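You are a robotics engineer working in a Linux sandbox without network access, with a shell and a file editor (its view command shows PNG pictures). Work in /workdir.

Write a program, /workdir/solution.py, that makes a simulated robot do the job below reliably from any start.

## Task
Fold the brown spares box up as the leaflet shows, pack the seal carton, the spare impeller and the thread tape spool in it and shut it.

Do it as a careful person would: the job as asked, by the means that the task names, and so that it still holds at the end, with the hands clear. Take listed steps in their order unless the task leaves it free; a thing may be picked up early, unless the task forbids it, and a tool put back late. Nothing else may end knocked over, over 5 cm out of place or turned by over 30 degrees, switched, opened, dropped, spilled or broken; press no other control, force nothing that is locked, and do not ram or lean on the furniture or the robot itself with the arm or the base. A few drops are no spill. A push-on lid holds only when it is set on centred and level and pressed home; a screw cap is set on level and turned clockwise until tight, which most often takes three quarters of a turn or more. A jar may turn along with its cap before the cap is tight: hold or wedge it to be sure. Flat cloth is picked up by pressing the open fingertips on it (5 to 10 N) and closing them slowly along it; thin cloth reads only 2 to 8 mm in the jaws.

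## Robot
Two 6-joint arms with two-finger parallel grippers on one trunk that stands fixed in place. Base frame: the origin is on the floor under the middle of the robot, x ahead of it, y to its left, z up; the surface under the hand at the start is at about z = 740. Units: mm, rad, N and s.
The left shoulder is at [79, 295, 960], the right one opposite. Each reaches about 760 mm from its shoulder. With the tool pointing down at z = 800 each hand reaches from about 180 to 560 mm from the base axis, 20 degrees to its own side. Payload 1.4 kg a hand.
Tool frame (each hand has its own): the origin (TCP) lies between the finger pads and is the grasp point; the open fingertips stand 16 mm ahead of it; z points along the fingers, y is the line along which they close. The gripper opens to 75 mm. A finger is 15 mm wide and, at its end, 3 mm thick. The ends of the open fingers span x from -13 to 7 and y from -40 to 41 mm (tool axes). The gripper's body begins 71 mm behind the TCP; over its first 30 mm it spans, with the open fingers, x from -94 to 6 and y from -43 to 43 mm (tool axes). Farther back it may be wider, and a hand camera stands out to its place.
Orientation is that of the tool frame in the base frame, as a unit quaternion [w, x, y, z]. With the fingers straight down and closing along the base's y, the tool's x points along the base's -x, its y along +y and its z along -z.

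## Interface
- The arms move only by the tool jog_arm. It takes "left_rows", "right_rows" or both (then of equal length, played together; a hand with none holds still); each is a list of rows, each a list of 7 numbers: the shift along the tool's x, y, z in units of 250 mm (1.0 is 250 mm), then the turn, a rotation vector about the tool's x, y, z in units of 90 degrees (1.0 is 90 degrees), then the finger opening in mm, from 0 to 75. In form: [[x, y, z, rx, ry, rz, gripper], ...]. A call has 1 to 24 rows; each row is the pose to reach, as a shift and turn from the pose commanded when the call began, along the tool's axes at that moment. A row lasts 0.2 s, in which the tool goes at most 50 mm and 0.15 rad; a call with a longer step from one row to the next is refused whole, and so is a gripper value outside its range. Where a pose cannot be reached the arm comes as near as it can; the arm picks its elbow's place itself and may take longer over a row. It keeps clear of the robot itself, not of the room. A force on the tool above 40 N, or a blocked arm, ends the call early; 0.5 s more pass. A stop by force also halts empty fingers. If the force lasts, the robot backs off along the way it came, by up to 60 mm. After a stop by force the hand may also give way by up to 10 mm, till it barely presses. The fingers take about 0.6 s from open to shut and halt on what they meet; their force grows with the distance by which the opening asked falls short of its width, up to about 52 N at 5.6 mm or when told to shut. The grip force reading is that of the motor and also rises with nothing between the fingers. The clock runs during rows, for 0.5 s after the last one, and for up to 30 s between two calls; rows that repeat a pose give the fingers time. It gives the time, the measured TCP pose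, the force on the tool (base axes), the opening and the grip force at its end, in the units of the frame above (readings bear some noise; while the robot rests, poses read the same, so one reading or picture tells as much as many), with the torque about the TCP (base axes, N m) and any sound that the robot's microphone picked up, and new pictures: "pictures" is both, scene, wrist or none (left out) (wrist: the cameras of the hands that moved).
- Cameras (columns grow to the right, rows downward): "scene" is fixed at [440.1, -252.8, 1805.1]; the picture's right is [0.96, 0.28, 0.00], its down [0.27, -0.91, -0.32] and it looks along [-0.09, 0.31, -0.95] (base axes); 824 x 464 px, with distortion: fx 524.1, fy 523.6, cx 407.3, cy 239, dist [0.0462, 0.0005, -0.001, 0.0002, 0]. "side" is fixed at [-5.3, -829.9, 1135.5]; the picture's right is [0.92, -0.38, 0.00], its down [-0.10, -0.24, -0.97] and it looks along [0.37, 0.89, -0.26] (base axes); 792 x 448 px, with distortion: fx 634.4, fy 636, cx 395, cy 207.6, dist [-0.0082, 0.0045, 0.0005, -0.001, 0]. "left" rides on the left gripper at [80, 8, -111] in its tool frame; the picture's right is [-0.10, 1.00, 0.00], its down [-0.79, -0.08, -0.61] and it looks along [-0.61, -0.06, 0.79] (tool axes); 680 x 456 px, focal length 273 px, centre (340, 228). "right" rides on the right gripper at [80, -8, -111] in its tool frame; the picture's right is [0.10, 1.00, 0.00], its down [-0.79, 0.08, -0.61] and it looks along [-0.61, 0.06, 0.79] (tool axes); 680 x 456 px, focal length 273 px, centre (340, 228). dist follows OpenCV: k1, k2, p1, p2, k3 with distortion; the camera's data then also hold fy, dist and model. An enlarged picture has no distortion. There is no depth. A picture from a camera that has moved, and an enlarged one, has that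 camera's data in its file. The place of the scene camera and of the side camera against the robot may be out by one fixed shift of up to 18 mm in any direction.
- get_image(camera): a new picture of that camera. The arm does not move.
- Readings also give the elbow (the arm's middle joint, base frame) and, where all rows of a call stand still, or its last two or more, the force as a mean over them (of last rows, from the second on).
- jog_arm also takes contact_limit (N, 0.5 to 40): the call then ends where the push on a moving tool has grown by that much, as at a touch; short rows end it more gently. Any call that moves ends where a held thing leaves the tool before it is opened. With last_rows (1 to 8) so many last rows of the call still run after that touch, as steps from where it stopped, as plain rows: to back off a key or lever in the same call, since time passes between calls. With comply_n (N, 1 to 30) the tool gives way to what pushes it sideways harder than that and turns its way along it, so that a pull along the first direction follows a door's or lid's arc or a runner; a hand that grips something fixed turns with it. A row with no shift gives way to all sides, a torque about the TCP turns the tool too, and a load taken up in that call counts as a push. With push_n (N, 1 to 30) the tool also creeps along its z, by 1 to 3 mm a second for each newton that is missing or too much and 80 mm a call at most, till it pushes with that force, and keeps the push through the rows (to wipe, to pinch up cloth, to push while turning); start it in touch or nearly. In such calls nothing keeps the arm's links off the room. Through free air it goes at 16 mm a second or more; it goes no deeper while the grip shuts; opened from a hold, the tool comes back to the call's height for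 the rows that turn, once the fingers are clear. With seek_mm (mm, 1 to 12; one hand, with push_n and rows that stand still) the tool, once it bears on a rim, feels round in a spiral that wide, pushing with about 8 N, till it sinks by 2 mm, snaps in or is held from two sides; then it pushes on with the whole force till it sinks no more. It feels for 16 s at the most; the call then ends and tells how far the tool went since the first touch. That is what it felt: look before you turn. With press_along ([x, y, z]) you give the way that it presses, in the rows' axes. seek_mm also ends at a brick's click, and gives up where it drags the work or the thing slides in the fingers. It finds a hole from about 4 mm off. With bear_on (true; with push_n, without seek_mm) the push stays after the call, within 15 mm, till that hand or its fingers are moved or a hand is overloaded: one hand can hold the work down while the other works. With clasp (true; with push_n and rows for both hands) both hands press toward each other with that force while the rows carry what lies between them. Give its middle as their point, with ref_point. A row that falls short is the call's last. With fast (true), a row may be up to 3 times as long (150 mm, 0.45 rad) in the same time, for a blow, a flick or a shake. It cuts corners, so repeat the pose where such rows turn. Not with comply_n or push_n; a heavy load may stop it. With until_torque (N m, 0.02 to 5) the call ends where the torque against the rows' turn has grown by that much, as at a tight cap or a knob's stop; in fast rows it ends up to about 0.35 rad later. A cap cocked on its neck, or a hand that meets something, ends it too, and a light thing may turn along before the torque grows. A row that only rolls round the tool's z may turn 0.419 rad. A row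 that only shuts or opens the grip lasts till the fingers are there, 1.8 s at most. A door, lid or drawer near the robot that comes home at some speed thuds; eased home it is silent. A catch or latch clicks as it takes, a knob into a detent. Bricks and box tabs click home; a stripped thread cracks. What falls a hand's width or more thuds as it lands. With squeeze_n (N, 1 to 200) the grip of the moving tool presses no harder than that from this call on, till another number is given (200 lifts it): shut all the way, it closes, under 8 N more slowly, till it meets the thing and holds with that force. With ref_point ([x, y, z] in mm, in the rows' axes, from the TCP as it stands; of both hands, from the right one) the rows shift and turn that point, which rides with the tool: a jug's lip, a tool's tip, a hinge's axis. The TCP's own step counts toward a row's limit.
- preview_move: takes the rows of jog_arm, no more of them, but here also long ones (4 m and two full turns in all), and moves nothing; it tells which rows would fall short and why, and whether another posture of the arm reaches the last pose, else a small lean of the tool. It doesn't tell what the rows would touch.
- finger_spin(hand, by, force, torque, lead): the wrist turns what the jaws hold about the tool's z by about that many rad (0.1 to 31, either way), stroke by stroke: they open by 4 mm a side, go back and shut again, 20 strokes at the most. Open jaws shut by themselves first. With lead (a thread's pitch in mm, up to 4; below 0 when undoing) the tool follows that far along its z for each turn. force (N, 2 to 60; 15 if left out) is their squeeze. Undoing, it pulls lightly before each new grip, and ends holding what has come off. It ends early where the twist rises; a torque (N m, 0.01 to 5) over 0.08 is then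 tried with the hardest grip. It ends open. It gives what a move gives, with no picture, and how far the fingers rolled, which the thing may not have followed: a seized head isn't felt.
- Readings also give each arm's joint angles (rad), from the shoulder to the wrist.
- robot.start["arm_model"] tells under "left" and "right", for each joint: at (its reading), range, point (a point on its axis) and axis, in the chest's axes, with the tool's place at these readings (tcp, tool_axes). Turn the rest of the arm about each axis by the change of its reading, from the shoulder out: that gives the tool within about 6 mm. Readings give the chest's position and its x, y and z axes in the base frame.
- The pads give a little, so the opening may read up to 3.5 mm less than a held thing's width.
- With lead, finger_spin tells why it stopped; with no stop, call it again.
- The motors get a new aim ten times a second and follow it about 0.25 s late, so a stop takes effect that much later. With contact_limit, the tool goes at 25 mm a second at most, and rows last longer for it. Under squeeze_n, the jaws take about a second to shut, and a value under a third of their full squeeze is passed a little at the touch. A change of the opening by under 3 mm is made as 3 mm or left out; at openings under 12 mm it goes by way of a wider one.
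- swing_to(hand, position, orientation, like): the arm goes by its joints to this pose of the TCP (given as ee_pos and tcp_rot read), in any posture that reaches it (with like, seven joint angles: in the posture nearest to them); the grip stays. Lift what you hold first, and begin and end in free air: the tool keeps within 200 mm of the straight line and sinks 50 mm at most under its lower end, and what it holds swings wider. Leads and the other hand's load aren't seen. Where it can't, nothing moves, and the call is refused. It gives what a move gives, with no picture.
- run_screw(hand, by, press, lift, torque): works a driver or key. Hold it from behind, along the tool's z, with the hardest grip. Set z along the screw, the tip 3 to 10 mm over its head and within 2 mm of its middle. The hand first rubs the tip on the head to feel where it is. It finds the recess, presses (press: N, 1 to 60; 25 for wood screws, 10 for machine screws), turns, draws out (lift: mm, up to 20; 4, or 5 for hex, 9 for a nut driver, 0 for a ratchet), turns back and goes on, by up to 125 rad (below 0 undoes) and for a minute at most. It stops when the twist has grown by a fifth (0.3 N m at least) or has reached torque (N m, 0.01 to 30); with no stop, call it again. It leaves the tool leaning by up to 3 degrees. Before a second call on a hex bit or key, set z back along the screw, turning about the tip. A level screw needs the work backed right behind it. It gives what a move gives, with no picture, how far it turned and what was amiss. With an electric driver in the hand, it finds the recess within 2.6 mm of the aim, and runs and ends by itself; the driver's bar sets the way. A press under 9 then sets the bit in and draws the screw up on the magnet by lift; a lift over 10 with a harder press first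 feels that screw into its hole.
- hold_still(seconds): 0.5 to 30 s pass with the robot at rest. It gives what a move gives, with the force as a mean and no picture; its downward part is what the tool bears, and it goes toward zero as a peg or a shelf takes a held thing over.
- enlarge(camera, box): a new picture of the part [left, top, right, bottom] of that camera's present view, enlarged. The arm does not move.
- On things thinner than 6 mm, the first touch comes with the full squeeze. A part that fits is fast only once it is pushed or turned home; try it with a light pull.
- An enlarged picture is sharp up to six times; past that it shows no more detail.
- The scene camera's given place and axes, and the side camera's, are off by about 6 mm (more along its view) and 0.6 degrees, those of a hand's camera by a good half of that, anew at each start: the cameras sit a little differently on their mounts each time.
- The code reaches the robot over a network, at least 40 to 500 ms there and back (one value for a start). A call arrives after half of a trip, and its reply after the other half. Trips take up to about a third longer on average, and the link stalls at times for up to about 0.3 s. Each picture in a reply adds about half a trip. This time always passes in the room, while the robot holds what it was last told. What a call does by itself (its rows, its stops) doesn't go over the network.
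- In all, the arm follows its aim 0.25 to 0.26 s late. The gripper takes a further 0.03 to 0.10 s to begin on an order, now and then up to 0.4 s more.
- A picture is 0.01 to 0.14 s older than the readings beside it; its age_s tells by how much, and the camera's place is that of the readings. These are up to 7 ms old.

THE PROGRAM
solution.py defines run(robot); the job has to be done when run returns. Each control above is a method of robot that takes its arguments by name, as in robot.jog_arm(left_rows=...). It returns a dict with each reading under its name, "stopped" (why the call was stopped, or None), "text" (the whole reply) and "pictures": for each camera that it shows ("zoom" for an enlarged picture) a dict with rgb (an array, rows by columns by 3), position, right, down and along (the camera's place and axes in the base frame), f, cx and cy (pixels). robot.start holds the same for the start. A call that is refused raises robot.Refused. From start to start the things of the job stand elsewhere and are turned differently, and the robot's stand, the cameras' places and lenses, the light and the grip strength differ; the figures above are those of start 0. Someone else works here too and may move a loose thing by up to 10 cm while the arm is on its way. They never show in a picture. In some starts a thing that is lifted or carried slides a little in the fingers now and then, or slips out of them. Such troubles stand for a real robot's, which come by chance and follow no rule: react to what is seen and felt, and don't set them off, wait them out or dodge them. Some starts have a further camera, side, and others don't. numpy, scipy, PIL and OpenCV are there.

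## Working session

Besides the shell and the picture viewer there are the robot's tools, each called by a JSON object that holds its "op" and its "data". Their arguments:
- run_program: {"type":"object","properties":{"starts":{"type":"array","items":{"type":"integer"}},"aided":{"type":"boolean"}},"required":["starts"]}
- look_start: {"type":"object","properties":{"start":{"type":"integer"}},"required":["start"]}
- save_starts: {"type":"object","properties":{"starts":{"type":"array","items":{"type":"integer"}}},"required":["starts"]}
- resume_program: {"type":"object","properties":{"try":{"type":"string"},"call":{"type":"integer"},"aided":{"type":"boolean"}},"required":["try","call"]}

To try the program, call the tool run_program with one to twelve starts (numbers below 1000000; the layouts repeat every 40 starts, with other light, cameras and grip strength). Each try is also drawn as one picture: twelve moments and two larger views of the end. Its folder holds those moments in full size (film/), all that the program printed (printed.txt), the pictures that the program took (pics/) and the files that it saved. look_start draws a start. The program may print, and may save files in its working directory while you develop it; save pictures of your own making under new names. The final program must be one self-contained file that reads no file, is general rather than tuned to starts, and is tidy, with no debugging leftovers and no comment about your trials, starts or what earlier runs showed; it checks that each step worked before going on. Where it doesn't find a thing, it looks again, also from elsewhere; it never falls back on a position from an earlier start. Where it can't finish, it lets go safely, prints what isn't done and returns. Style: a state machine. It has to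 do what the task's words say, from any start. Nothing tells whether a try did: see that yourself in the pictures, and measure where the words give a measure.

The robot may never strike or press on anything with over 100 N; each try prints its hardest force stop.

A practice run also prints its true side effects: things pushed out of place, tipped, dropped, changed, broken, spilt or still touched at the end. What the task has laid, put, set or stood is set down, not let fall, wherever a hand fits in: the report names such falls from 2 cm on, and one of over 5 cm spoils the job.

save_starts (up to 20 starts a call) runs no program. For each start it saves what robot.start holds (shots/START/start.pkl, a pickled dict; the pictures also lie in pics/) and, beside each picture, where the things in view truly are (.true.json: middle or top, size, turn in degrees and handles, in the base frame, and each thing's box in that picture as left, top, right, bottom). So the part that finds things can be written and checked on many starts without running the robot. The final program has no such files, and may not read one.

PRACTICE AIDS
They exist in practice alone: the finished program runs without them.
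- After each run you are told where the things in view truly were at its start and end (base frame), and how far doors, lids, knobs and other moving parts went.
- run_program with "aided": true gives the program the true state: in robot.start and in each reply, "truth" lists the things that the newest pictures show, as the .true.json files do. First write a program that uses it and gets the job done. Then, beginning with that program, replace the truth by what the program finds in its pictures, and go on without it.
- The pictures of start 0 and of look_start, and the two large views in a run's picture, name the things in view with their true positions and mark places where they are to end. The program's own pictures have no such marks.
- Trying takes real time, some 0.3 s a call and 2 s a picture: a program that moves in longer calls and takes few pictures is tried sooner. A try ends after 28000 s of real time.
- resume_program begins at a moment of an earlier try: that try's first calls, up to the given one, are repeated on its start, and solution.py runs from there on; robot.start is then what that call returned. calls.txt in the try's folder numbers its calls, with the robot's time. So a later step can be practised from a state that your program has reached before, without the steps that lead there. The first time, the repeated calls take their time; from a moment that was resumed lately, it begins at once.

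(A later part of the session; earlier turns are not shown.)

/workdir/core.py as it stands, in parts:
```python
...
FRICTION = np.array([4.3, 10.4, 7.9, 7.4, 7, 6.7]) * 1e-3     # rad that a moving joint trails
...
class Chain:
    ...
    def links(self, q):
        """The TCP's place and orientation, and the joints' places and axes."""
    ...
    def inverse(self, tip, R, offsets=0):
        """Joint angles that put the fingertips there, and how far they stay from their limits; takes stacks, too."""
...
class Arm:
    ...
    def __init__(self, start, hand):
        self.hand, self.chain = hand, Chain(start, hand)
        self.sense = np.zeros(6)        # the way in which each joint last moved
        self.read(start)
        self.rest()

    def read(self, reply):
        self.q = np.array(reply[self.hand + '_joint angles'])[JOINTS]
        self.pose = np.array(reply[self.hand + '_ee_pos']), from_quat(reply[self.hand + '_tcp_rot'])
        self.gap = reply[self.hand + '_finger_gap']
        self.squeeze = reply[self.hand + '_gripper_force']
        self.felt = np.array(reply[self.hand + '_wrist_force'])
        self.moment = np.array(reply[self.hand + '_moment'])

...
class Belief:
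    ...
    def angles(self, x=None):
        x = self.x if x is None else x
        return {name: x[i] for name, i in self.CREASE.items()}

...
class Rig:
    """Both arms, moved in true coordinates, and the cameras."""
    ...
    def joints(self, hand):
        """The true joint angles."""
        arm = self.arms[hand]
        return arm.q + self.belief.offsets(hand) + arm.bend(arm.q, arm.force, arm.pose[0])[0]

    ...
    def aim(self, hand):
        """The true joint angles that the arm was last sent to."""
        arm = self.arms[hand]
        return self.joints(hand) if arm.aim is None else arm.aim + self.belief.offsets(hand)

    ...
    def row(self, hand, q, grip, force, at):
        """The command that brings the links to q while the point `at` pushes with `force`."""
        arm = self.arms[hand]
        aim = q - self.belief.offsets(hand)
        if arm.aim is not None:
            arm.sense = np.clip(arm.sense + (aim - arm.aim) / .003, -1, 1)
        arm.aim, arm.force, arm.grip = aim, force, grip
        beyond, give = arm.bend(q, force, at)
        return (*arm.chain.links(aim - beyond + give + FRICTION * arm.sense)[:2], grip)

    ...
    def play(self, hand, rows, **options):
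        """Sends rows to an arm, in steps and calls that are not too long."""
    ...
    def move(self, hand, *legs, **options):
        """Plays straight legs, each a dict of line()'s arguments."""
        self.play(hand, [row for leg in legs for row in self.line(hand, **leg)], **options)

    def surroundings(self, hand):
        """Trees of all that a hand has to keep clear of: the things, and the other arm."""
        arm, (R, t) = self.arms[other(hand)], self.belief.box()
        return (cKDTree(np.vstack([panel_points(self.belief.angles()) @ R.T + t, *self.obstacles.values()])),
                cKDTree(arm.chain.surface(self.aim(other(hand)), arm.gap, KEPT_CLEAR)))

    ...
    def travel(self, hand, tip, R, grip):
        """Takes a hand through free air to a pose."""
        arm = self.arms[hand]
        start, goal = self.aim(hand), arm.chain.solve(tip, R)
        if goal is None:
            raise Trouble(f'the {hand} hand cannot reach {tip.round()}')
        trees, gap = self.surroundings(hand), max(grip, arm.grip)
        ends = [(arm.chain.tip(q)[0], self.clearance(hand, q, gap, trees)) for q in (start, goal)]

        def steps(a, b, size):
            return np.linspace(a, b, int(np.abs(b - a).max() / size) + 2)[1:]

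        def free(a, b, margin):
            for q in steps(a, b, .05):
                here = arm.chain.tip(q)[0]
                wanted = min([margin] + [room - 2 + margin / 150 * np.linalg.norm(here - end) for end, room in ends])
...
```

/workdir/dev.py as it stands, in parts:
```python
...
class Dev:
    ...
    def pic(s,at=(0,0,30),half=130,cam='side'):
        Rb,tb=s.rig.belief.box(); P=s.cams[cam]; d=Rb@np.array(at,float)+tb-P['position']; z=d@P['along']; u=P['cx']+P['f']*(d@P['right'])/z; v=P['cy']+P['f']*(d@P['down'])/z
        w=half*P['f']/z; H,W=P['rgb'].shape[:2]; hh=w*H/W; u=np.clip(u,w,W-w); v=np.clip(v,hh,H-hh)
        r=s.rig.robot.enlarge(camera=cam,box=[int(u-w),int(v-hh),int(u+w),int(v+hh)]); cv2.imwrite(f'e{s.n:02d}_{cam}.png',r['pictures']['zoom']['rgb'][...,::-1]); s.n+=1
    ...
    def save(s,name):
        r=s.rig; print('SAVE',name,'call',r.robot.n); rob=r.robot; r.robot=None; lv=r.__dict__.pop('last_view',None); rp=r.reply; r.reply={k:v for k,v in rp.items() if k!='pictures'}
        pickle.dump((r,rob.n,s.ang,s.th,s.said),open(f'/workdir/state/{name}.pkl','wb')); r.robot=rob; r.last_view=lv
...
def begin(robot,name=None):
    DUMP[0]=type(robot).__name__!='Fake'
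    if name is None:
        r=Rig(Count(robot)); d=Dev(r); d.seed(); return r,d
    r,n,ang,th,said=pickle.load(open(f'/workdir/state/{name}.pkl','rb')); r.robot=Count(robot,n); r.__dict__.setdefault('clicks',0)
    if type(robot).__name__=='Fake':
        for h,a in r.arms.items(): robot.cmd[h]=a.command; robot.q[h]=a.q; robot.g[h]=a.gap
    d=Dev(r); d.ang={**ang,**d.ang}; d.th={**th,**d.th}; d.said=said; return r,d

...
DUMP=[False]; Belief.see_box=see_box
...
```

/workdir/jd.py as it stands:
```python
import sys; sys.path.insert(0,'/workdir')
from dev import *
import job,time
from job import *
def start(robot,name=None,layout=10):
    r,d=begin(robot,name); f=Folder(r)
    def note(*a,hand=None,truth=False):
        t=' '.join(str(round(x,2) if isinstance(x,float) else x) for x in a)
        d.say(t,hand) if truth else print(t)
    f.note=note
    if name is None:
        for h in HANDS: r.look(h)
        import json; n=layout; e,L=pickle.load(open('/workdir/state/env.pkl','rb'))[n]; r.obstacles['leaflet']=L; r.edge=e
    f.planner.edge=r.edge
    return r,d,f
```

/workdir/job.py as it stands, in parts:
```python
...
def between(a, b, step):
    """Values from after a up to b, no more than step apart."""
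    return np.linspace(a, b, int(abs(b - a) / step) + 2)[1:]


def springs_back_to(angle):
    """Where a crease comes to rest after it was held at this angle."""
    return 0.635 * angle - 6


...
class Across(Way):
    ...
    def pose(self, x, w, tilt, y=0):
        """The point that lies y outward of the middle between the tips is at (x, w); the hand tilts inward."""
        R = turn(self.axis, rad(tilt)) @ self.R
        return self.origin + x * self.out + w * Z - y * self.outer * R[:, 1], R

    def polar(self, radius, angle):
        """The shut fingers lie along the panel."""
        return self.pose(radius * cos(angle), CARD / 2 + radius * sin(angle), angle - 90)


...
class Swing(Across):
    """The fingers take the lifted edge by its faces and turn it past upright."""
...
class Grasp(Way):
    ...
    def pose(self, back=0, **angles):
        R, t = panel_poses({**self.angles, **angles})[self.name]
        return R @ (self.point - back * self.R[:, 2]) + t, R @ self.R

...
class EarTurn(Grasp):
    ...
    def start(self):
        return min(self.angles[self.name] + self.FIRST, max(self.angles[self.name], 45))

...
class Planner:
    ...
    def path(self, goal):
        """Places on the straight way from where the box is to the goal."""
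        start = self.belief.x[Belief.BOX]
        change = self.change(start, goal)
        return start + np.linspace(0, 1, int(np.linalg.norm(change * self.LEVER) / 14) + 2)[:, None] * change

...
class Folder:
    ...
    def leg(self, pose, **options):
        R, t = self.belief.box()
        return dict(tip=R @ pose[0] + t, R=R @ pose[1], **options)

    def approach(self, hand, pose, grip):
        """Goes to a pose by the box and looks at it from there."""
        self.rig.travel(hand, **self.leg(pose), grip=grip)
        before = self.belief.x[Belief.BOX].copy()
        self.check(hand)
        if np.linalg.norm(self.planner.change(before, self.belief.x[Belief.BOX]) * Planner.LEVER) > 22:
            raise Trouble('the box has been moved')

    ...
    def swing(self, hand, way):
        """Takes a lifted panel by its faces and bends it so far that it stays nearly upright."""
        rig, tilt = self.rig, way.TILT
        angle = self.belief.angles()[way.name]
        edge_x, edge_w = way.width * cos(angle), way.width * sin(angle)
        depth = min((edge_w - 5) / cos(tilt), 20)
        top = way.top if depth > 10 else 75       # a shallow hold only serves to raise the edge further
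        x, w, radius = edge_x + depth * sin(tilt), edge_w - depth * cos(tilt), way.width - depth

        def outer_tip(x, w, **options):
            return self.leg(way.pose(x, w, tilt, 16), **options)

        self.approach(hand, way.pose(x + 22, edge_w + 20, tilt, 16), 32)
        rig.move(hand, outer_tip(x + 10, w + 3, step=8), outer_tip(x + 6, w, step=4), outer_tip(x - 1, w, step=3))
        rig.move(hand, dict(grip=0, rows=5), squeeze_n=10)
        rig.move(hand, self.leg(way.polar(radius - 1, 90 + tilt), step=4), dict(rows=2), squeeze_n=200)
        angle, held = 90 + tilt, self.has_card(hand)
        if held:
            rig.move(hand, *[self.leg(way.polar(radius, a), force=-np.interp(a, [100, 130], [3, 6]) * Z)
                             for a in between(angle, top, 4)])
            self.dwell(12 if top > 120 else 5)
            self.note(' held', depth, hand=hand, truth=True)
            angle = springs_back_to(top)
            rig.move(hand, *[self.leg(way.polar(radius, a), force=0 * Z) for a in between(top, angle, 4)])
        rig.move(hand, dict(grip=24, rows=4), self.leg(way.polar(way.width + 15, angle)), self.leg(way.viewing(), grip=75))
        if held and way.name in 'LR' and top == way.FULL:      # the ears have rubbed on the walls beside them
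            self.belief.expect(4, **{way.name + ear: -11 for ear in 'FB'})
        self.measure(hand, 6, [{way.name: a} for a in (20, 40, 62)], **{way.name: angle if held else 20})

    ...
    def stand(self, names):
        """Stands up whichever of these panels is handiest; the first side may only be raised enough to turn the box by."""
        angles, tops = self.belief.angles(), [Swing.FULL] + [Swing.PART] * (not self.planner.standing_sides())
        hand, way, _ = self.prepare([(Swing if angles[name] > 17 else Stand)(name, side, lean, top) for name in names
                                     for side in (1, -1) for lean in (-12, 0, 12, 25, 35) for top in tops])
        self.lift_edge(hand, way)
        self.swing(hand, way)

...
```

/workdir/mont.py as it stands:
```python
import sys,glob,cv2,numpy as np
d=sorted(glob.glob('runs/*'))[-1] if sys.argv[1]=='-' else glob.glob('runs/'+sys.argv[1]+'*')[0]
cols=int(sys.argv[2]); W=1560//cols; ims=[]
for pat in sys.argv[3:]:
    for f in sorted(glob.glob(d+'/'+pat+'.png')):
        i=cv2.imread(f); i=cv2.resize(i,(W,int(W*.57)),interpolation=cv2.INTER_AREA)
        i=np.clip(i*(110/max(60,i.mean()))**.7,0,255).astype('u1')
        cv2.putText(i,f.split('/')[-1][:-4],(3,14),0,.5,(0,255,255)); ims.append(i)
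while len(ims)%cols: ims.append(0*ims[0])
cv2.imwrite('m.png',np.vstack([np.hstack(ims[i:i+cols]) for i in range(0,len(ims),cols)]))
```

{"op": "resume_program", "data": {"try": "057_start10", "call": 477, "aided": true}}

```text
start 10: the program ran to its end; ended at 992 s after 21 calls; force stops 0; side effects: none; picture: runs/058_start10/film.png
truly, at the start (base frame, mm): brown spares box middle [392.0, -16.0, 741.0], turned 45.0 degrees; seal carton middle [253.0, -260.0, 752.0], turned 23.0 degrees; brown spares box inside top [391.0, -15.0, 743.0], turned 45.0 degrees; spare impeller middle [469.0, -253.0, 751.0], turned -74.0 degrees; thread tape spool middle [620.0, -203.0, 749.0], turned -129.0 degrees; brown spares box left back ear middle [246.0, -31.0, 741.0], turned to 0.0 degrees (shut 90.0, open 0.0); brown spares box back wall middle [326.0, 50.0, 741.0], turned to -0.0 degrees (shut 90.0, open 0.0); brown spares box left front ear middle [377.0, -162.0, 741.0], turned to -0.0 degrees (shut 90.0, open 0.0); brown spares box left lid wing middle [188.0, 43.0, 741.0], turned to 0.0 degrees (shut 90.0, open 0.0); brown spares box lid middle [263.0, 113.0, 741.0], turned to -0.0 degrees (shut 90.0, open 0.0); brown spares box left side middle [311.0, -97.0, 741.0], turned to -0.0 degrees (shut 90.0, open 0.0); brown spares box lid flap middle [203.0, 173.0, 741.0], turned to 0.0 degrees (shut 90.0, open 0.0); brown spares box right back ear middle [407.0, 130.0, 741.0], turned to 0.0 degrees (shut 90.0, open 0.0); brown spares box right lid wing middle [333.0, 188.0, 741.0], turned to 0.0 degrees (shut 90.0, open 0.0); brown spares box front wall middle [459.0, -83.0, 741.0], turned to -0.0 degrees (shut 90.0, open 0.0); brown spares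 box wall top middle [481.0, -105.0, 741.0], turned to -0.0 degrees (shut 90.0, open 0.0)
truly, at the end (base frame, mm): brown spares box middle [403.0, 18.0, 742.0], turned 32.0 degrees; seal carton middle [253.0, -260.0, 752.0], turned 23.0 degrees; brown spares box inside top [402.0, 19.0, 743.0], turned 32.0 degrees; spare impeller middle [469.0, -253.0, 751.0], turned -74.0 degrees; thread tape spool middle [620.0, -203.0, 749.0], turned -129.0 degrees; brown spares box right lid wing middle [391.0, 230.0, 748.0], turned to 19.4 degrees (shut 90.0, open 0.0); brown spares box lid middle [307.0, 174.0, 741.0], turned to 0.1 degrees (shut 90.0, open 0.0); brown spares box lid flap middle [274.0, 227.0, 765.0], turned to 88.4 degrees (shut 90.0, open 0.0); brown spares box right back ear middle [418.0, 103.0, 769.0], turned to 86.8 degrees (shut 90.0, open 0.0); brown spares box back wall middle [353.0, 98.0, 742.0], turned to -0.1 degrees (shut 90.0, open 0.0); brown spares box right side middle [477.0, 63.0, 769.0], turned to 89.4 degrees (shut 90.0, open 0.0); brown spares box left back ear middle [320.0, 43.0, 770.0], turned to 86.8 degrees (shut 90.0, open 0.0); brown spares box left lid wing middle [218.0, 123.0, 742.0], turned to 0.4 degrees (shut 90.0, open 0.0); brown spares box inner wall middle [434.0, -33.0, 770.0], turned to 98.3 degrees (shut 90.0, open 0.0); brown spares box wall top middle [436.0, -36.0, 797.0], turned to 80.9 degrees (shut 90.0, open 0.0); brown spares box left side middle [329.0, -28.0, 769.0], turned to 88.8 degrees (shut 90.0, open 0.0)
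truly, parts that move: brown spares box left back ear turns from 90 (shut) to 0 (open) degrees: 0 at the start, 0 to 87.1 on the way, 86.8 at the end; brown spares box back wall turns from 90 (shut) to 0 (open) degrees: -0 at the start, -0.3 to 0.4 on the way, -0.1 at the end; brown spares box left front ear turns from 90 (shut) to 0 (open) degrees: -0 at the start, -0 to 89.6 on the way, 89.6 at the end; brown spares box left lid wing turns from 90 (shut) to 0 (open) degrees: 0 at the start, 0 to 0.4 on the way, 0.4 at the end; brown spares box lid turns from 90 (shut) to 0 (open) degrees: -0 at the start, -0 to 0.6 on the way, 0.1 at the end; brown spares box left side turns from 90 (shut) to 0 (open) degrees: -0 at the start, -0 to 89 on the way, 88.8 at the end; brown spares box lid flap turns from 90 (shut) to 0 (open) degrees: 0 at the start, 0 to 148.6 on the way, 88.4 at the end; brown spares box right back ear turns from 90 (shut) to 0 (open) degrees: 0 at the start, 0 to 87.1 on the way, 86.8 at the end
18.528939036402576 38.594873697579686 5.0 34.65792370574141 [404.6  29.5   0.5]
above {} [410, 26] 29.0 [134.6 194.6  51.2] F[-0.1  0.2  0.1] g32.0/0.0
under {} [410, 26] 29.0 [106.9 195.9  17. ] F[ 1.2 -1.   0.1] g32.0/0.1
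[105.1 198.   13. ]
shut {'RW': 17.1} [403, 18] 32.0 [106.6 195.1  17.4] F[ 1.4  0.3 -0.7] g0.0/4.8
risen {'RW': 19.4} [403, 18] 32.0 [ 97.7 195.8  37.2] F[ 0.8 -1.1 -0.1] g0.0/5.1
```

```bash
cd /workdir && python3 mont.py 058 2 'e0*'
```

```text
(no output)
```

View /workdir/m.png

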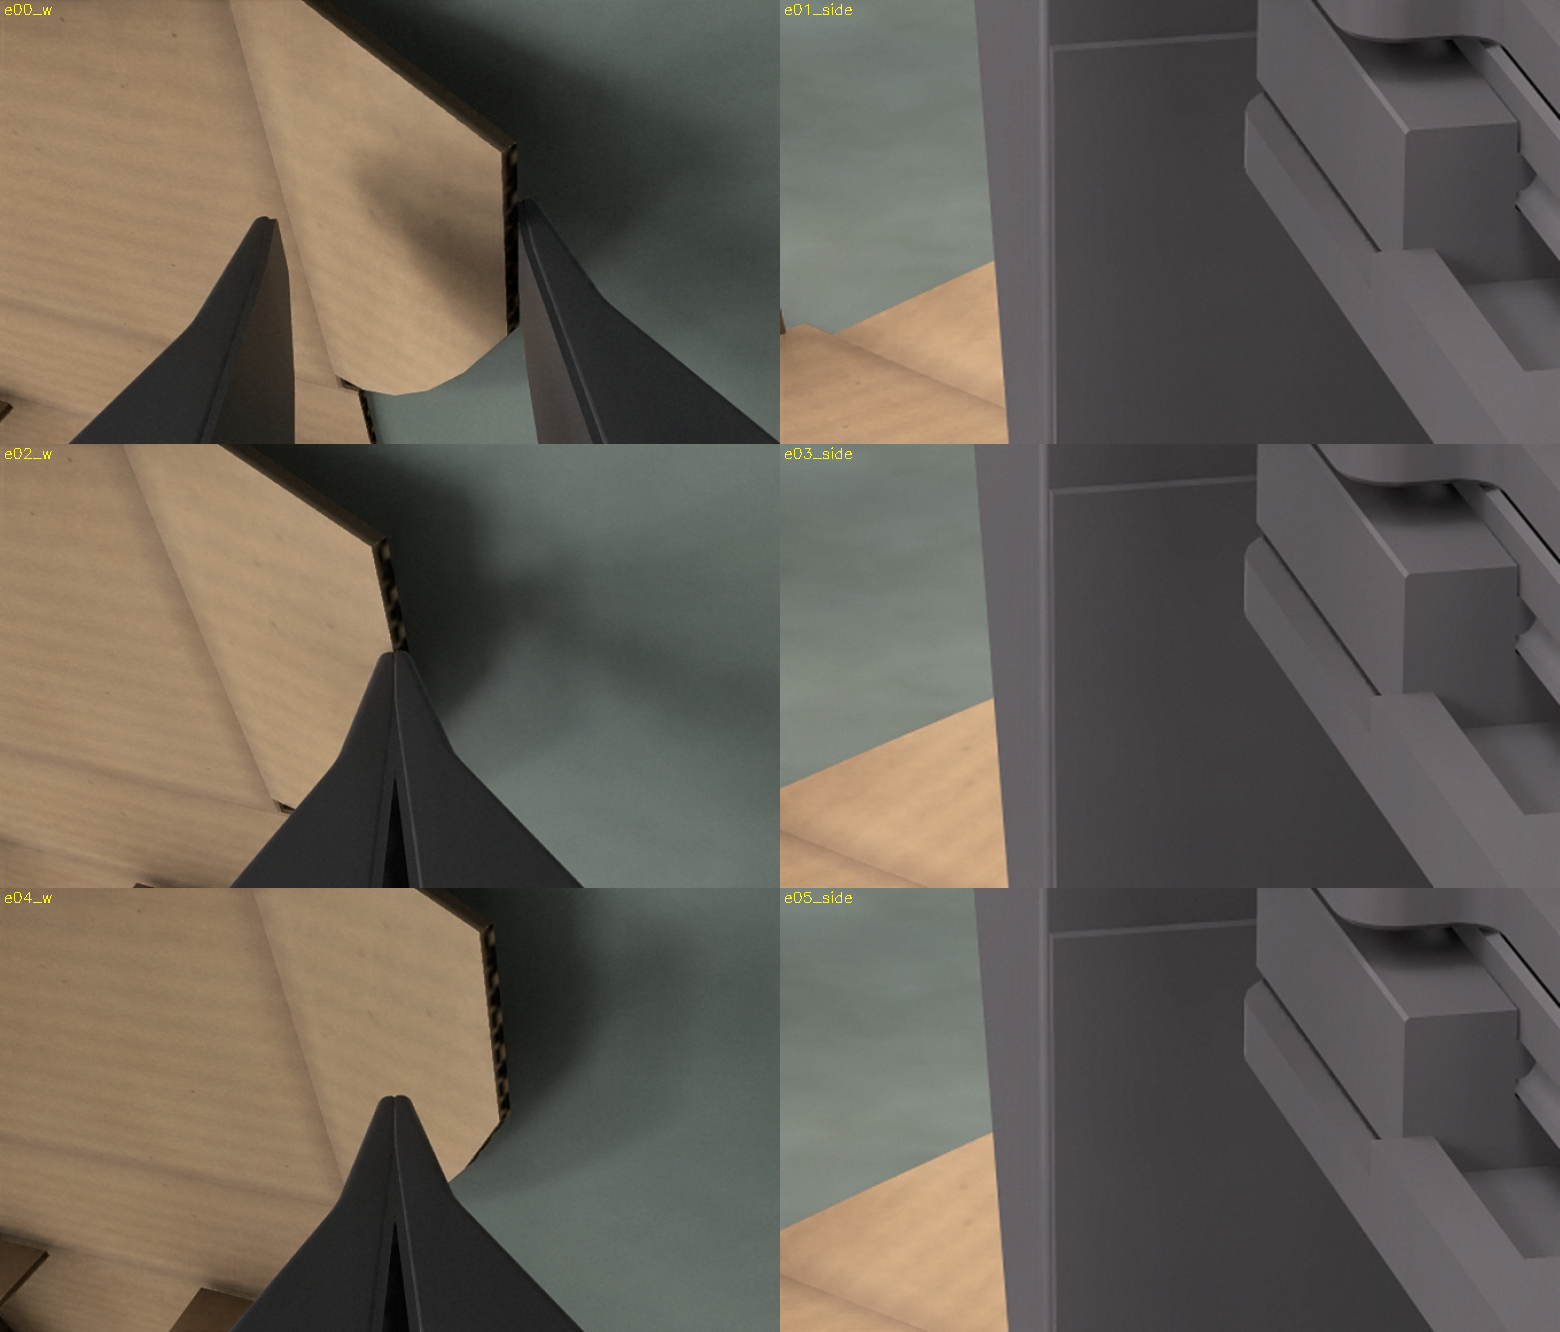

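```bash
cd /workdir
python3 - <<'E'
s=open('core.py').read()
s=s.replace("""        self.sense = np.zeros(6)        # the way in which each joint last moved
""","""        self.sense = np.zeros(6)        # the way in which each joint last moved
        self.trail = FRICTION           # and how far it trails its command
""")
s=s.replace("give + FRICTION * arm.sense)","give + arm.trail * arm.sense)")
s=s.replace('''    def surroundings(self, hand):''','''    def settle(self, hand, tolerance=1.0):
        """Makes up for the joints' friction until a hand in free air is where it was sent."""
        arm, q = self.arms[hand], self.aim(hand)
        tip, _ = arm.chain.tip(q)
        _, _, points, axes = arm.chain.links(q)
        levers = np.linalg.norm(np.cross(axes, tip - points), axis=1)
        for _ in range(5):
            if np.linalg.norm(self.tip(hand)[0] - tip) < tolerance:
                break
            error = q - self.joints(hand)
            error[np.abs(error) * levers < .35 * tolerance] = 0
            arm.trail = np.clip(arm.trail + error * arm.sense * (np.abs(arm.sense) == 1), .4 * FRICTION, 2.5 * FRICTION)
            arm.sense = np.where(error, np.sign(error), arm.sense)
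            self.play(hand, [self.row(hand, q, arm.grip, arm.force, tip)] * 2)

    def surroundings(self, hand):''')
s=s.replace("""        trees, gap = self.surroundings(hand), max(grip, arm.grip)
""","""        trees, gap, arm.trail = self.surroundings(hand), max(grip, arm.grip), (arm.trail + FRICTION) / 2
""")
open('core.py','w').write(s)
s=open('dev.py').read()
s=s.replace("r.__dict__.setdefault('clicks',0)\n","r.__dict__.setdefault('clicks',0)\n    for a in r.arms.values(): a.__dict__.setdefault('trail',FRICTION)\n")
s+='''
_settle=Rig.settle
def settle(self,hand,*a,**k):
    arm=self.arms[hand]; n=self.robot.n; e=lambda: self.tip(hand)[0]-arm.chain.tip(self.aim(hand))[0]
    e0=e(); _settle(self,hand,*a,**k)
    if DUMP[0]: print('  settle',e0,'->',e(),self.robot.n-n,'calls; trail',arm.trail*1e3)
Rig.settle=settle
'''
open('dev.py','w').write(s)
s=open('job.py').read()
s=s.replace("""        rig.move(hand, outer_tip(x + 10, w + 3, step=8), outer_tip(x + 6, w, step=4), outer_tip(x - 1, w, step=3))
""","""        rig.move(hand, outer_tip(x + 10, w + 4, step=8), outer_tip(x + 6, w, step=4))
        rig.settle(hand, 1.5)
        rig.move(hand, outer_tip(x - 1, w, step=3))
        rig.settle(hand)
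""")
s=s.replace("            angle = springs_back_to(top)\n            rig.move(hand, *[self.leg(way.polar(radius, a), force=0 * Z) for a in between(top, angle, 4)])",
"            angle = max(springs_back_to(top), 90 + tilt)\n            rig.move(hand, *[self.leg(way.polar(radius, a), force=0 * Z) for a in between(top, angle, 4)])")
s=s.replace("**{way.name: angle if held else 20})","**{way.name: springs_back_to(top) if held else 20})")
open('job.py','w').write(s)
E
cat > solution.py <<'E'
import sys; sys.path.insert(0,'/workdir')
from jd import *
def run(robot):
    r,d,f=start(robot,'wing1'); B=r.belief
    for i in range(2,8):
        left=[n for n in('RW','LW','flap') if B.angles()[n]<75]
        if not left: break
        f.stand(left); d.pic((0,150,30),160); d.save(f'wing{i}')
    d.save('wings')
E
time python3 dry.py 10 v | tail -30 | cut -c1-300
```

```text
calls 67 ["plan left ('RW', -1, 0, 0, 149) None", "plan left ('RW', -1, 0, 0, 149) None", "slide right ('L', 1, 0) [ 540. -100.] 38.35", "plan left ('LW', 1, 12, 0, 149) None", '']
real	0m2.149s
user	0m1.942s
sys	0m0.398s
```

{"op": "resume_program", "data": {"try": "057_start10", "call": 477, "aided": true}}

```text
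start 10: the program ran to its end; ended at 1198 s after 107 calls; force stops 0; side effects: none; picture: runs/059_start10/film.png
truly, at the start (base frame, mm): brown spares box middle [392.0, -16.0, 741.0], turned 45.0 degrees; seal carton middle [253.0, -260.0, 752.0], turned 23.0 degrees; brown spares box inside top [391.0, -15.0, 743.0], turned 45.0 degrees; spare impeller middle [469.0, -253.0, 751.0], turned -74.0 degrees; thread tape spool middle [620.0, -203.0, 749.0], turned -129.0 degrees; brown spares box left back ear middle [246.0, -31.0, 741.0], turned to 0.0 degrees (shut 90.0, open 0.0); brown spares box back wall middle [326.0, 50.0, 741.0], turned to -0.0 degrees (shut 90.0, open 0.0); brown spares box left front ear middle [377.0, -162.0, 741.0], turned to -0.0 degrees (shut 90.0, open 0.0); brown spares box left lid wing middle [188.0, 43.0, 741.0], turned to 0.0 degrees (shut 90.0, open 0.0); brown spares box lid middle [263.0, 113.0, 741.0], turned to -0.0 degrees (shut 90.0, open 0.0); brown spares box left side middle [311.0, -97.0, 741.0], turned to -0.0 degrees (shut 90.0, open 0.0); brown spares box lid flap middle [203.0, 173.0, 741.0], turned to 0.0 degrees (shut 90.0, open 0.0); brown spares box right back ear middle [407.0, 130.0, 741.0], turned to 0.0 degrees (shut 90.0, open 0.0); brown spares box right lid wing middle [333.0, 188.0, 741.0], turned to 0.0 degrees (shut 90.0, open 0.0); brown spares box front wall middle [459.0, -83.0, 741.0], turned to -0.0 degrees (shut 90.0, open 0.0); brown spares box wall top middle [481.0, -105.0, 741.0], turned to -0.0 degrees (shut 90.0, open 0.0)
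truly, at the end (base frame, mm): brown spares box middle [527.0, -41.0, 742.0], turned 100.0 degrees; seal carton middle [253.0, -260.0, 752.0], turned 23.0 degrees; brown spares box inside top [526.0, -41.0, 743.0], turned 100.0 degrees; spare impeller middle [469.0, -253.0, 751.0], turned -74.0 degrees; thread tape spool middle [620.0, -203.0, 749.0], turned -129.0 degrees; brown spares box left lid wing middle [358.0, -153.0, 762.0], turned to 88.8 degrees (shut 90.0, open 0.0); brown spares box lid flap middle [286.0, -82.0, 765.0], turned to 88.2 degrees (shut 90.0, open 0.0); brown spares box lid middle [347.0, -71.0, 742.0], turned to -0.0 degrees (shut 90.0, open 0.0); brown spares box left back ear middle [473.0, -109.0, 770.0], turned to 86.7 degrees (shut 90.0, open 0.0); brown spares box back wall middle [435.0, -57.0, 742.0], turned to 0.0 degrees (shut 90.0, open 0.0); brown spares box right lid wing middle [330.0, 10.0, 762.0], turned to 86.8 degrees (shut 90.0, open 0.0); brown spares box right back ear middle [454.0, 5.0, 769.0], turned to 86.7 degrees (shut 90.0, open 0.0); brown spares box left side middle [542.0, -127.0, 769.0], turned to 88.8 degrees (shut 90.0, open 0.0); brown spares box right side middle [513.0, 45.0, 769.0], turned to 89.3 degrees (shut 90.0, open 0.0); brown spares box wall top middle [590.0, -30.0, 797.0], turned to 81.1 degrees (shut 90.0, open 0.0); brown spares box left front ear middle [600.0, -87.0, 770.0], turned to 89.6 degrees (shut 90.0, open 0.0)
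truly, parts that move: brown spares box left back ear turns from 90 (shut) to 0 (open) degrees: 0 at the start, 0 to 86.8 on the way, 86.7 at the end; brown spares box back wall turns from 90 (shut) to 0 (open) degrees: -0 at the start, -0.7 to 0.2 on the way, 0 at the end; brown spares box left front ear turns from 90 (shut) to 0 (open) degrees: -0 at the start, -0 to 89.6 on the way, 89.6 at the end; brown spares box left lid wing turns from 90 (shut) to 0 (open) degrees: 0 at the start, 0 to 148.7 on the way, 88.8 at the end; brown spares box lid turns from 90 (shut) to 0 (open) degrees: -0 at the start, -1.5 to 0.3 on the way, -0 at the end; brown spares box left side turns from 90 (shut) to 0 (open) degrees: -0 at the start, -0 to 88.8 on the way, 88.8 at the end; brown spares box lid flap turns from 90 (shut) to 0 (open) degrees: 0 at the start, 0 to 88.4 on the way, 88.2 at the end; brown spares box right back ear turns from 90 (shut) to 0 (open) degrees: 0 at the start, 0 to 86.8 on the way, 86.7 at the end
plan left ('RW', -1, 0, 0, 149) None
  settle [ 2.1 -2.2  5.1] -> [ 4.6 -4.2  2.2] 5 calls; trail [ 2.1 26.   9.4 15.3 13.9  6.7]
  settle [ 7.9 -2.6 10. ] -> [ 4.1 -0.2  5.5] 5 calls; trail [ 8.5  8.6  7.8 14.9 15.   6.7]
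 held 9.18 {'LW': 1.4, 'lid': -1.0, 'RW': 54.4} [394, 20] 29.0 [ 91.1 194.9  37.7] F[ 1.1 -0.9  0.9] g2.6/52.1
 seen {'RW': '22+-3.2'} fit 0.95 {'lid': -0.0, 'RW': 29.2} [397, 24] 30.0
SAVE wing2 call 505
plan left ('RW', -1, 0, 0, 149) None
  settle [ 6.9 -3.   8.5] -> [ 0.2 -0.7  0.1] 2 calls; trail [ 6.4 20.7 19.8 18.5 13.3  6.7]
  settle [ 3.3 -0.7  6.8] -> [ 5.1 -3.9  5.3] 5 calls; trail [ 5.1  6.1 19.8 18.5  2.8  6.7]
 held 13.36 {'RW': 150.0} [390, 28] 29.0 [ 52.1 197.3  20.5] F[-1.  -0.3  6.3] g2.4/17.3
 seen {'RW': '89+-0.8'} fit 0.93 {'RW': 86.9} [399, 28] 30.0
SAVE wing3 call 528
slide left ('R', 1, 15) [520. -40.] 99.96
 seen {} fit 0.94 {} [524, -43] 101.0
plan right ('LW', 1, 12, 0, 149) None
pinched -2.0 4 [57.2, 45.4, 42.8, 42.4] {'LW': 20.8} [524, -41] 100.0
 seen {'LW': '19+-1.5'} fit 0.99 {} [525, -40] 99.0
  settle [-2.   0.3 -1.4] -> [ 0.2 -0.3  0.2] 3 calls; trail [ 4.3 10.   9.1  3.6  3.   6.7]
  settle [2.7 0.6 0.6] -> [ 0.1 -0.7 -0.4] 5 calls; trail [ 2.6 13.2  6.1  7.8  6.1  6.7]
 held 10.61 {'LW': 148.7} [525, -36] 99.0 [-44.7 198.7  19.5] F[0.8 2.5 7.2] g2.0/52.2
 seen {'LW': '90+-0.8'} fit 0.95 {'LW': 88.8} [527, -41] 100.0
SAVE wing4 call 584
SAVE wings call 584
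```

```bash
cd /workdir && cat > solution.py <<'E'
import sys; sys.path.insert(0,'/workdir')
from jd import *
def run(robot):
    r,d,f=start(robot,'wing1'); B=r.belief; hand='left'; way=Swing('RW',-1,0,149); tilt=-25; arm=r.arms[hand]
    def outer_tip(x, w, **o): return f.leg(way.pose(x, w, tilt, 16), **o)
    def show(t):
        qc=arm.chain.inverse(arm.command[0]+TIP*arm.command[1][:,2],arm.command[1])[0]
        print(t,'cmd-q',(qc-arm.q)*1e3,'sense',arm.sense,'err',r.tip(hand)[0]-arm.chain.tip(r.aim(hand))[0],'F',arm.felt,'q',np.round(arm.q,2).tolist() if t=='a' else '')
    x,w=38.6,5
    f.approach(hand, way.pose(x + 22, 35, tilt, 16), 32); show('a')
    for xx,ww in((x+10,24),(x+10,18),(x+10,12),(x+10,9),(x+6,5),(x+6,5),(x,5),(x+6,5),(x+6,12),(x+6,20),(x+14,20),(x+6,20)):
        r.move(hand,outer_tip(xx,ww,step=4)); show(f'{xx:.0f},{ww}')
    print(arm.chain.low,arm.chain.high)
E
python3 dry.py 10 v | tail -30 | cut -c1-300
```

```text
calls 15 ['a cmd-q [ 0.  0.  0.  0. -0. -0.] sense [-1.  1. -1.  1. -1. -1.] err [-1.   0.5 -1.9] F [-0.6 -0.9  0.1] q [0.06, 1.03, 1.11, 1.39, 1.3, -1.0]', '49,24 cmd-q [ 0. -0.  0. -0.  0.  0.] sense [ 1. -1.  1. -1. -1.  1.] err [ 0.3 -3.1  1.9] F [-0.6 -0.9  0.1] q ', '49,18 cmd-q [ 0.  0. -0.  
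```

{"op": "resume_program", "data": {"try": "057_start10", "call": 477, "aided": true}}

```text
start 10: the program ran to its end; ended at 996 s after 16 calls; force stops 0; side effects: none; picture: runs/060_start10/film.png
truly, at the start (base frame, mm): brown spares box middle [392.0, -16.0, 741.0], turned 45.0 degrees; seal carton middle [253.0, -260.0, 752.0], turned 23.0 degrees; brown spares box inside top [391.0, -15.0, 743.0], turned 45.0 degrees; spare impeller middle [469.0, -253.0, 751.0], turned -74.0 degrees; thread tape spool middle [620.0, -203.0, 749.0], turned -129.0 degrees; brown spares box left back ear middle [246.0, -31.0, 741.0], turned to 0.0 degrees (shut 90.0, open 0.0); brown spares box back wall middle [326.0, 50.0, 741.0], turned to -0.0 degrees (shut 90.0, open 0.0); brown spares box left front ear middle [377.0, -162.0, 741.0], turned to -0.0 degrees (shut 90.0, open 0.0); brown spares box left lid wing middle [188.0, 43.0, 741.0], turned to 0.0 degrees (shut 90.0, open 0.0); brown spares box lid middle [263.0, 113.0, 741.0], turned to -0.0 degrees (shut 90.0, open 0.0); brown spares box left side middle [311.0, -97.0, 741.0], turned to -0.0 degrees (shut 90.0, open 0.0); brown spares box lid flap middle [203.0, 173.0, 741.0], turned to 0.0 degrees (shut 90.0, open 0.0); brown spares box right back ear middle [407.0, 130.0, 741.0], turned to 0.0 degrees (shut 90.0, open 0.0); brown spares box right lid wing middle [333.0, 188.0, 741.0], turned to 0.0 degrees (shut 90.0, open 0.0); brown spares box front wall middle [459.0, -83.0, 741.0], turned to -0.0 degrees (shut 90.0, open 0.0); brown spares box wall top middle [481.0, -105.0, 741.0], turned to -0.0 degrees (shut 90.0, open 0.0)
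truly, at the end (base frame, mm): brown spares box middle [410.0, 26.0, 742.0], turned 29.0 degrees; seal carton middle [253.0, -260.0, 752.0], turned 23.0 degrees; brown spares box inside top [409.0, 27.0, 743.0], turned 29.0 degrees; spare impeller middle [469.0, -253.0, 751.0], turned -74.0 degrees; thread tape spool middle [620.0, -203.0, 749.0], turned -129.0 degrees; brown spares box right lid wing middle [408.0, 238.0, 748.0], turned to 20.0 degrees (shut 90.0, open 0.0); brown spares box lid middle [321.0, 186.0, 741.0], turned to 0.1 degrees (shut 90.0, open 0.0); brown spares box lid flap middle [291.0, 240.0, 765.0], turned to 88.4 degrees (shut 90.0, open 0.0); brown spares box right back ear middle [429.0, 110.0, 769.0], turned to 86.8 degrees (shut 90.0, open 0.0); brown spares box back wall middle [364.0, 108.0, 742.0], turned to -0.2 degrees (shut 90.0, open 0.0); brown spares box right side middle [486.0, 68.0, 769.0], turned to 89.4 degrees (shut 90.0, open 0.0); brown spares box left back ear middle [328.0, 55.0, 770.0], turned to 86.8 degrees (shut 90.0, open 0.0); brown spares box left lid wing middle [230.0, 139.0, 742.0], turned to 0.4 degrees (shut 90.0, open 0.0); brown spares box inner wall middle [439.0, -26.0, 770.0], turned to 98.3 degrees (shut 90.0, open 0.0); brown spares box left side middle [334.0, -16.0, 769.0], turned to 88.8 degrees (shut 90.0, open 0.0); brown spares box wall top middle [441.0, -30.0, 797.0], turned to 80.9 degrees (shut 90.0, open 0.0)
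truly, parts that move: brown spares box left back ear turns from 90 (shut) to 0 (open) degrees: 0 at the start, 0 to 86.8 on the way, 86.8 at the end; brown spares box back wall turns from 90 (shut) to 0 (open) degrees: -0 at the start, -0.3 to -0 on the way, -0.2 at the end; brown spares box left front ear turns from 90 (shut) to 0 (open) degrees: -0 at the start, -0 to -0 on the way, -0 at the end; brown spares box left lid wing turns from 90 (shut) to 0 (open) degrees: 0 at the start, 0 to 0.4 on the way, 0.4 at the end; brown spares box lid turns from 90 (shut) to 0 (open) degrees: -0 at the start, -0 to 0.2 on the way, 0.1 at the end; brown spares box left side turns from 90 (shut) to 0 (open) degrees: -0 at the start, -0 to 88.8 on the way, 88.8 at the end; brown spares box lid flap turns from 90 (shut) to 0 (open) degrees: 0 at the start, 0 to 88.4 on the way, 88.4 at the end; brown spares box right back ear turns from 90 (shut) to 0 (open) degrees: 0 at the start, 0 to 86.8 on the way, 86.8 at the end
a cmd-q [-1.2 21.3  4.9 -4.8  2.7  2.6] sense [-1.  1. -1.  1. -1. -1.] err [ 3.1 -0.7  6.7] F [-2.9  0.3  0.3] q [0.06, 1.01, 1.1, 1.39, 1.3, -1.0]
49,24 cmd-q [  5.4  -6.3  24.  -21.6   1.4   7.6] sense [ 1. -1.  1. -1. -1.  1.] err [ 2.5 -1.4  4.9] F [ 1.9 -0.6  0.2] q 
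49,18 cmd-q [  3.3  21.1  23.5 -23.2   3.4   7.5] sense [ 1.  1.  1. -1. -1.  1.] err [ 3.2 -2.6  7.3] F [-0.7  0.4  1.1] q 
49,12 cmd-q [  3.3  20.5  25.3 -24.4   3.4   7.5] sense [ 1.  1.  1. -1. -1.  1.] err [ 3.5 -2.6  7.4] F [0.8 0.4 0.5] q 
49,9 cmd-q [  3.3  24.3  20.  -20.9   3.4   7.5] sense [ 1.  1.  1. -1. -1.  1.] err [ 3.4 -2.6  7.7] F [0.6 0.7 0.4] q 
45,5 cmd-q [  3.5   0.5  15.5 -17.1   1.6   4.5] sense [ 1.  -0.8  1.  -1.  -1.   1. ] err [ 1.8 -2.1  5.1] F [ 2.5 -0.7 -0.6] q 
45,5 cmd-q [  3.5   0.5  15.6 -19.1   1.6   4.5] sense [ 1.  -0.8  1.  -1.  -1.   1. ] err [ 1.3 -2.1  5.3] F [ 0.7  0.3 -0.4] q 
39,5 cmd-q [  6.3  -6.6  26.1 -23.    0.8   6. ] sense [ 1. -1.  1. -1. -1.  1.] err [ 3.2 -1.2  5.1] F [ 2.2  1.  -0.4] q 
45,5 cmd-q [-3.1 26.   2.8 -1.3  8.1 -0.9] sense [-1.   1.  -1.   1.  -0.1 -1. ] err [ 4.7 -1.5  7.3] F [-2.9 -0.3  0.3] q 
45,12 cmd-q [-3.1 -6.3  3.2  4.2  8.1  1.1] sense [-1.  -1.  -1.   1.  -0.1 -1. ] err [ 3.8 -1.4  2.9] F [-0.1 -0.4 -1.4] q 
45,20 cmd-q [-2.1 -7.5  5.  -3.4  8.1  3.1] sense [-1.  -1.  -1.   1.  -0.1 -1. ] err [ 2.5 -0.9  3.5] F [-0.1 -1.  -0.1] q 
53,20 cmd-q [ -3.2  17.3  13.9 -10.7  16.2  -1.6] sense [-1.  1. -1.  1.  1. -1.] err [ 4.1 -1.6  6.9] F [-2.1 -0.3 -0.1] q 
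45,20 cmd-q [  4.5 -11.5  23.7 -20.2   5.1   5.5] sense [ 1.  -1.   1.  -1.  -0.2  1. ] err [ 1.8 -1.4  3. ] F [2.4 0.2 0.2] q 
[-2.6 -1.5  0.  -1.5  0.  -2.1] [3.  2.1 3.1 1.5 3.1 2.1]
```

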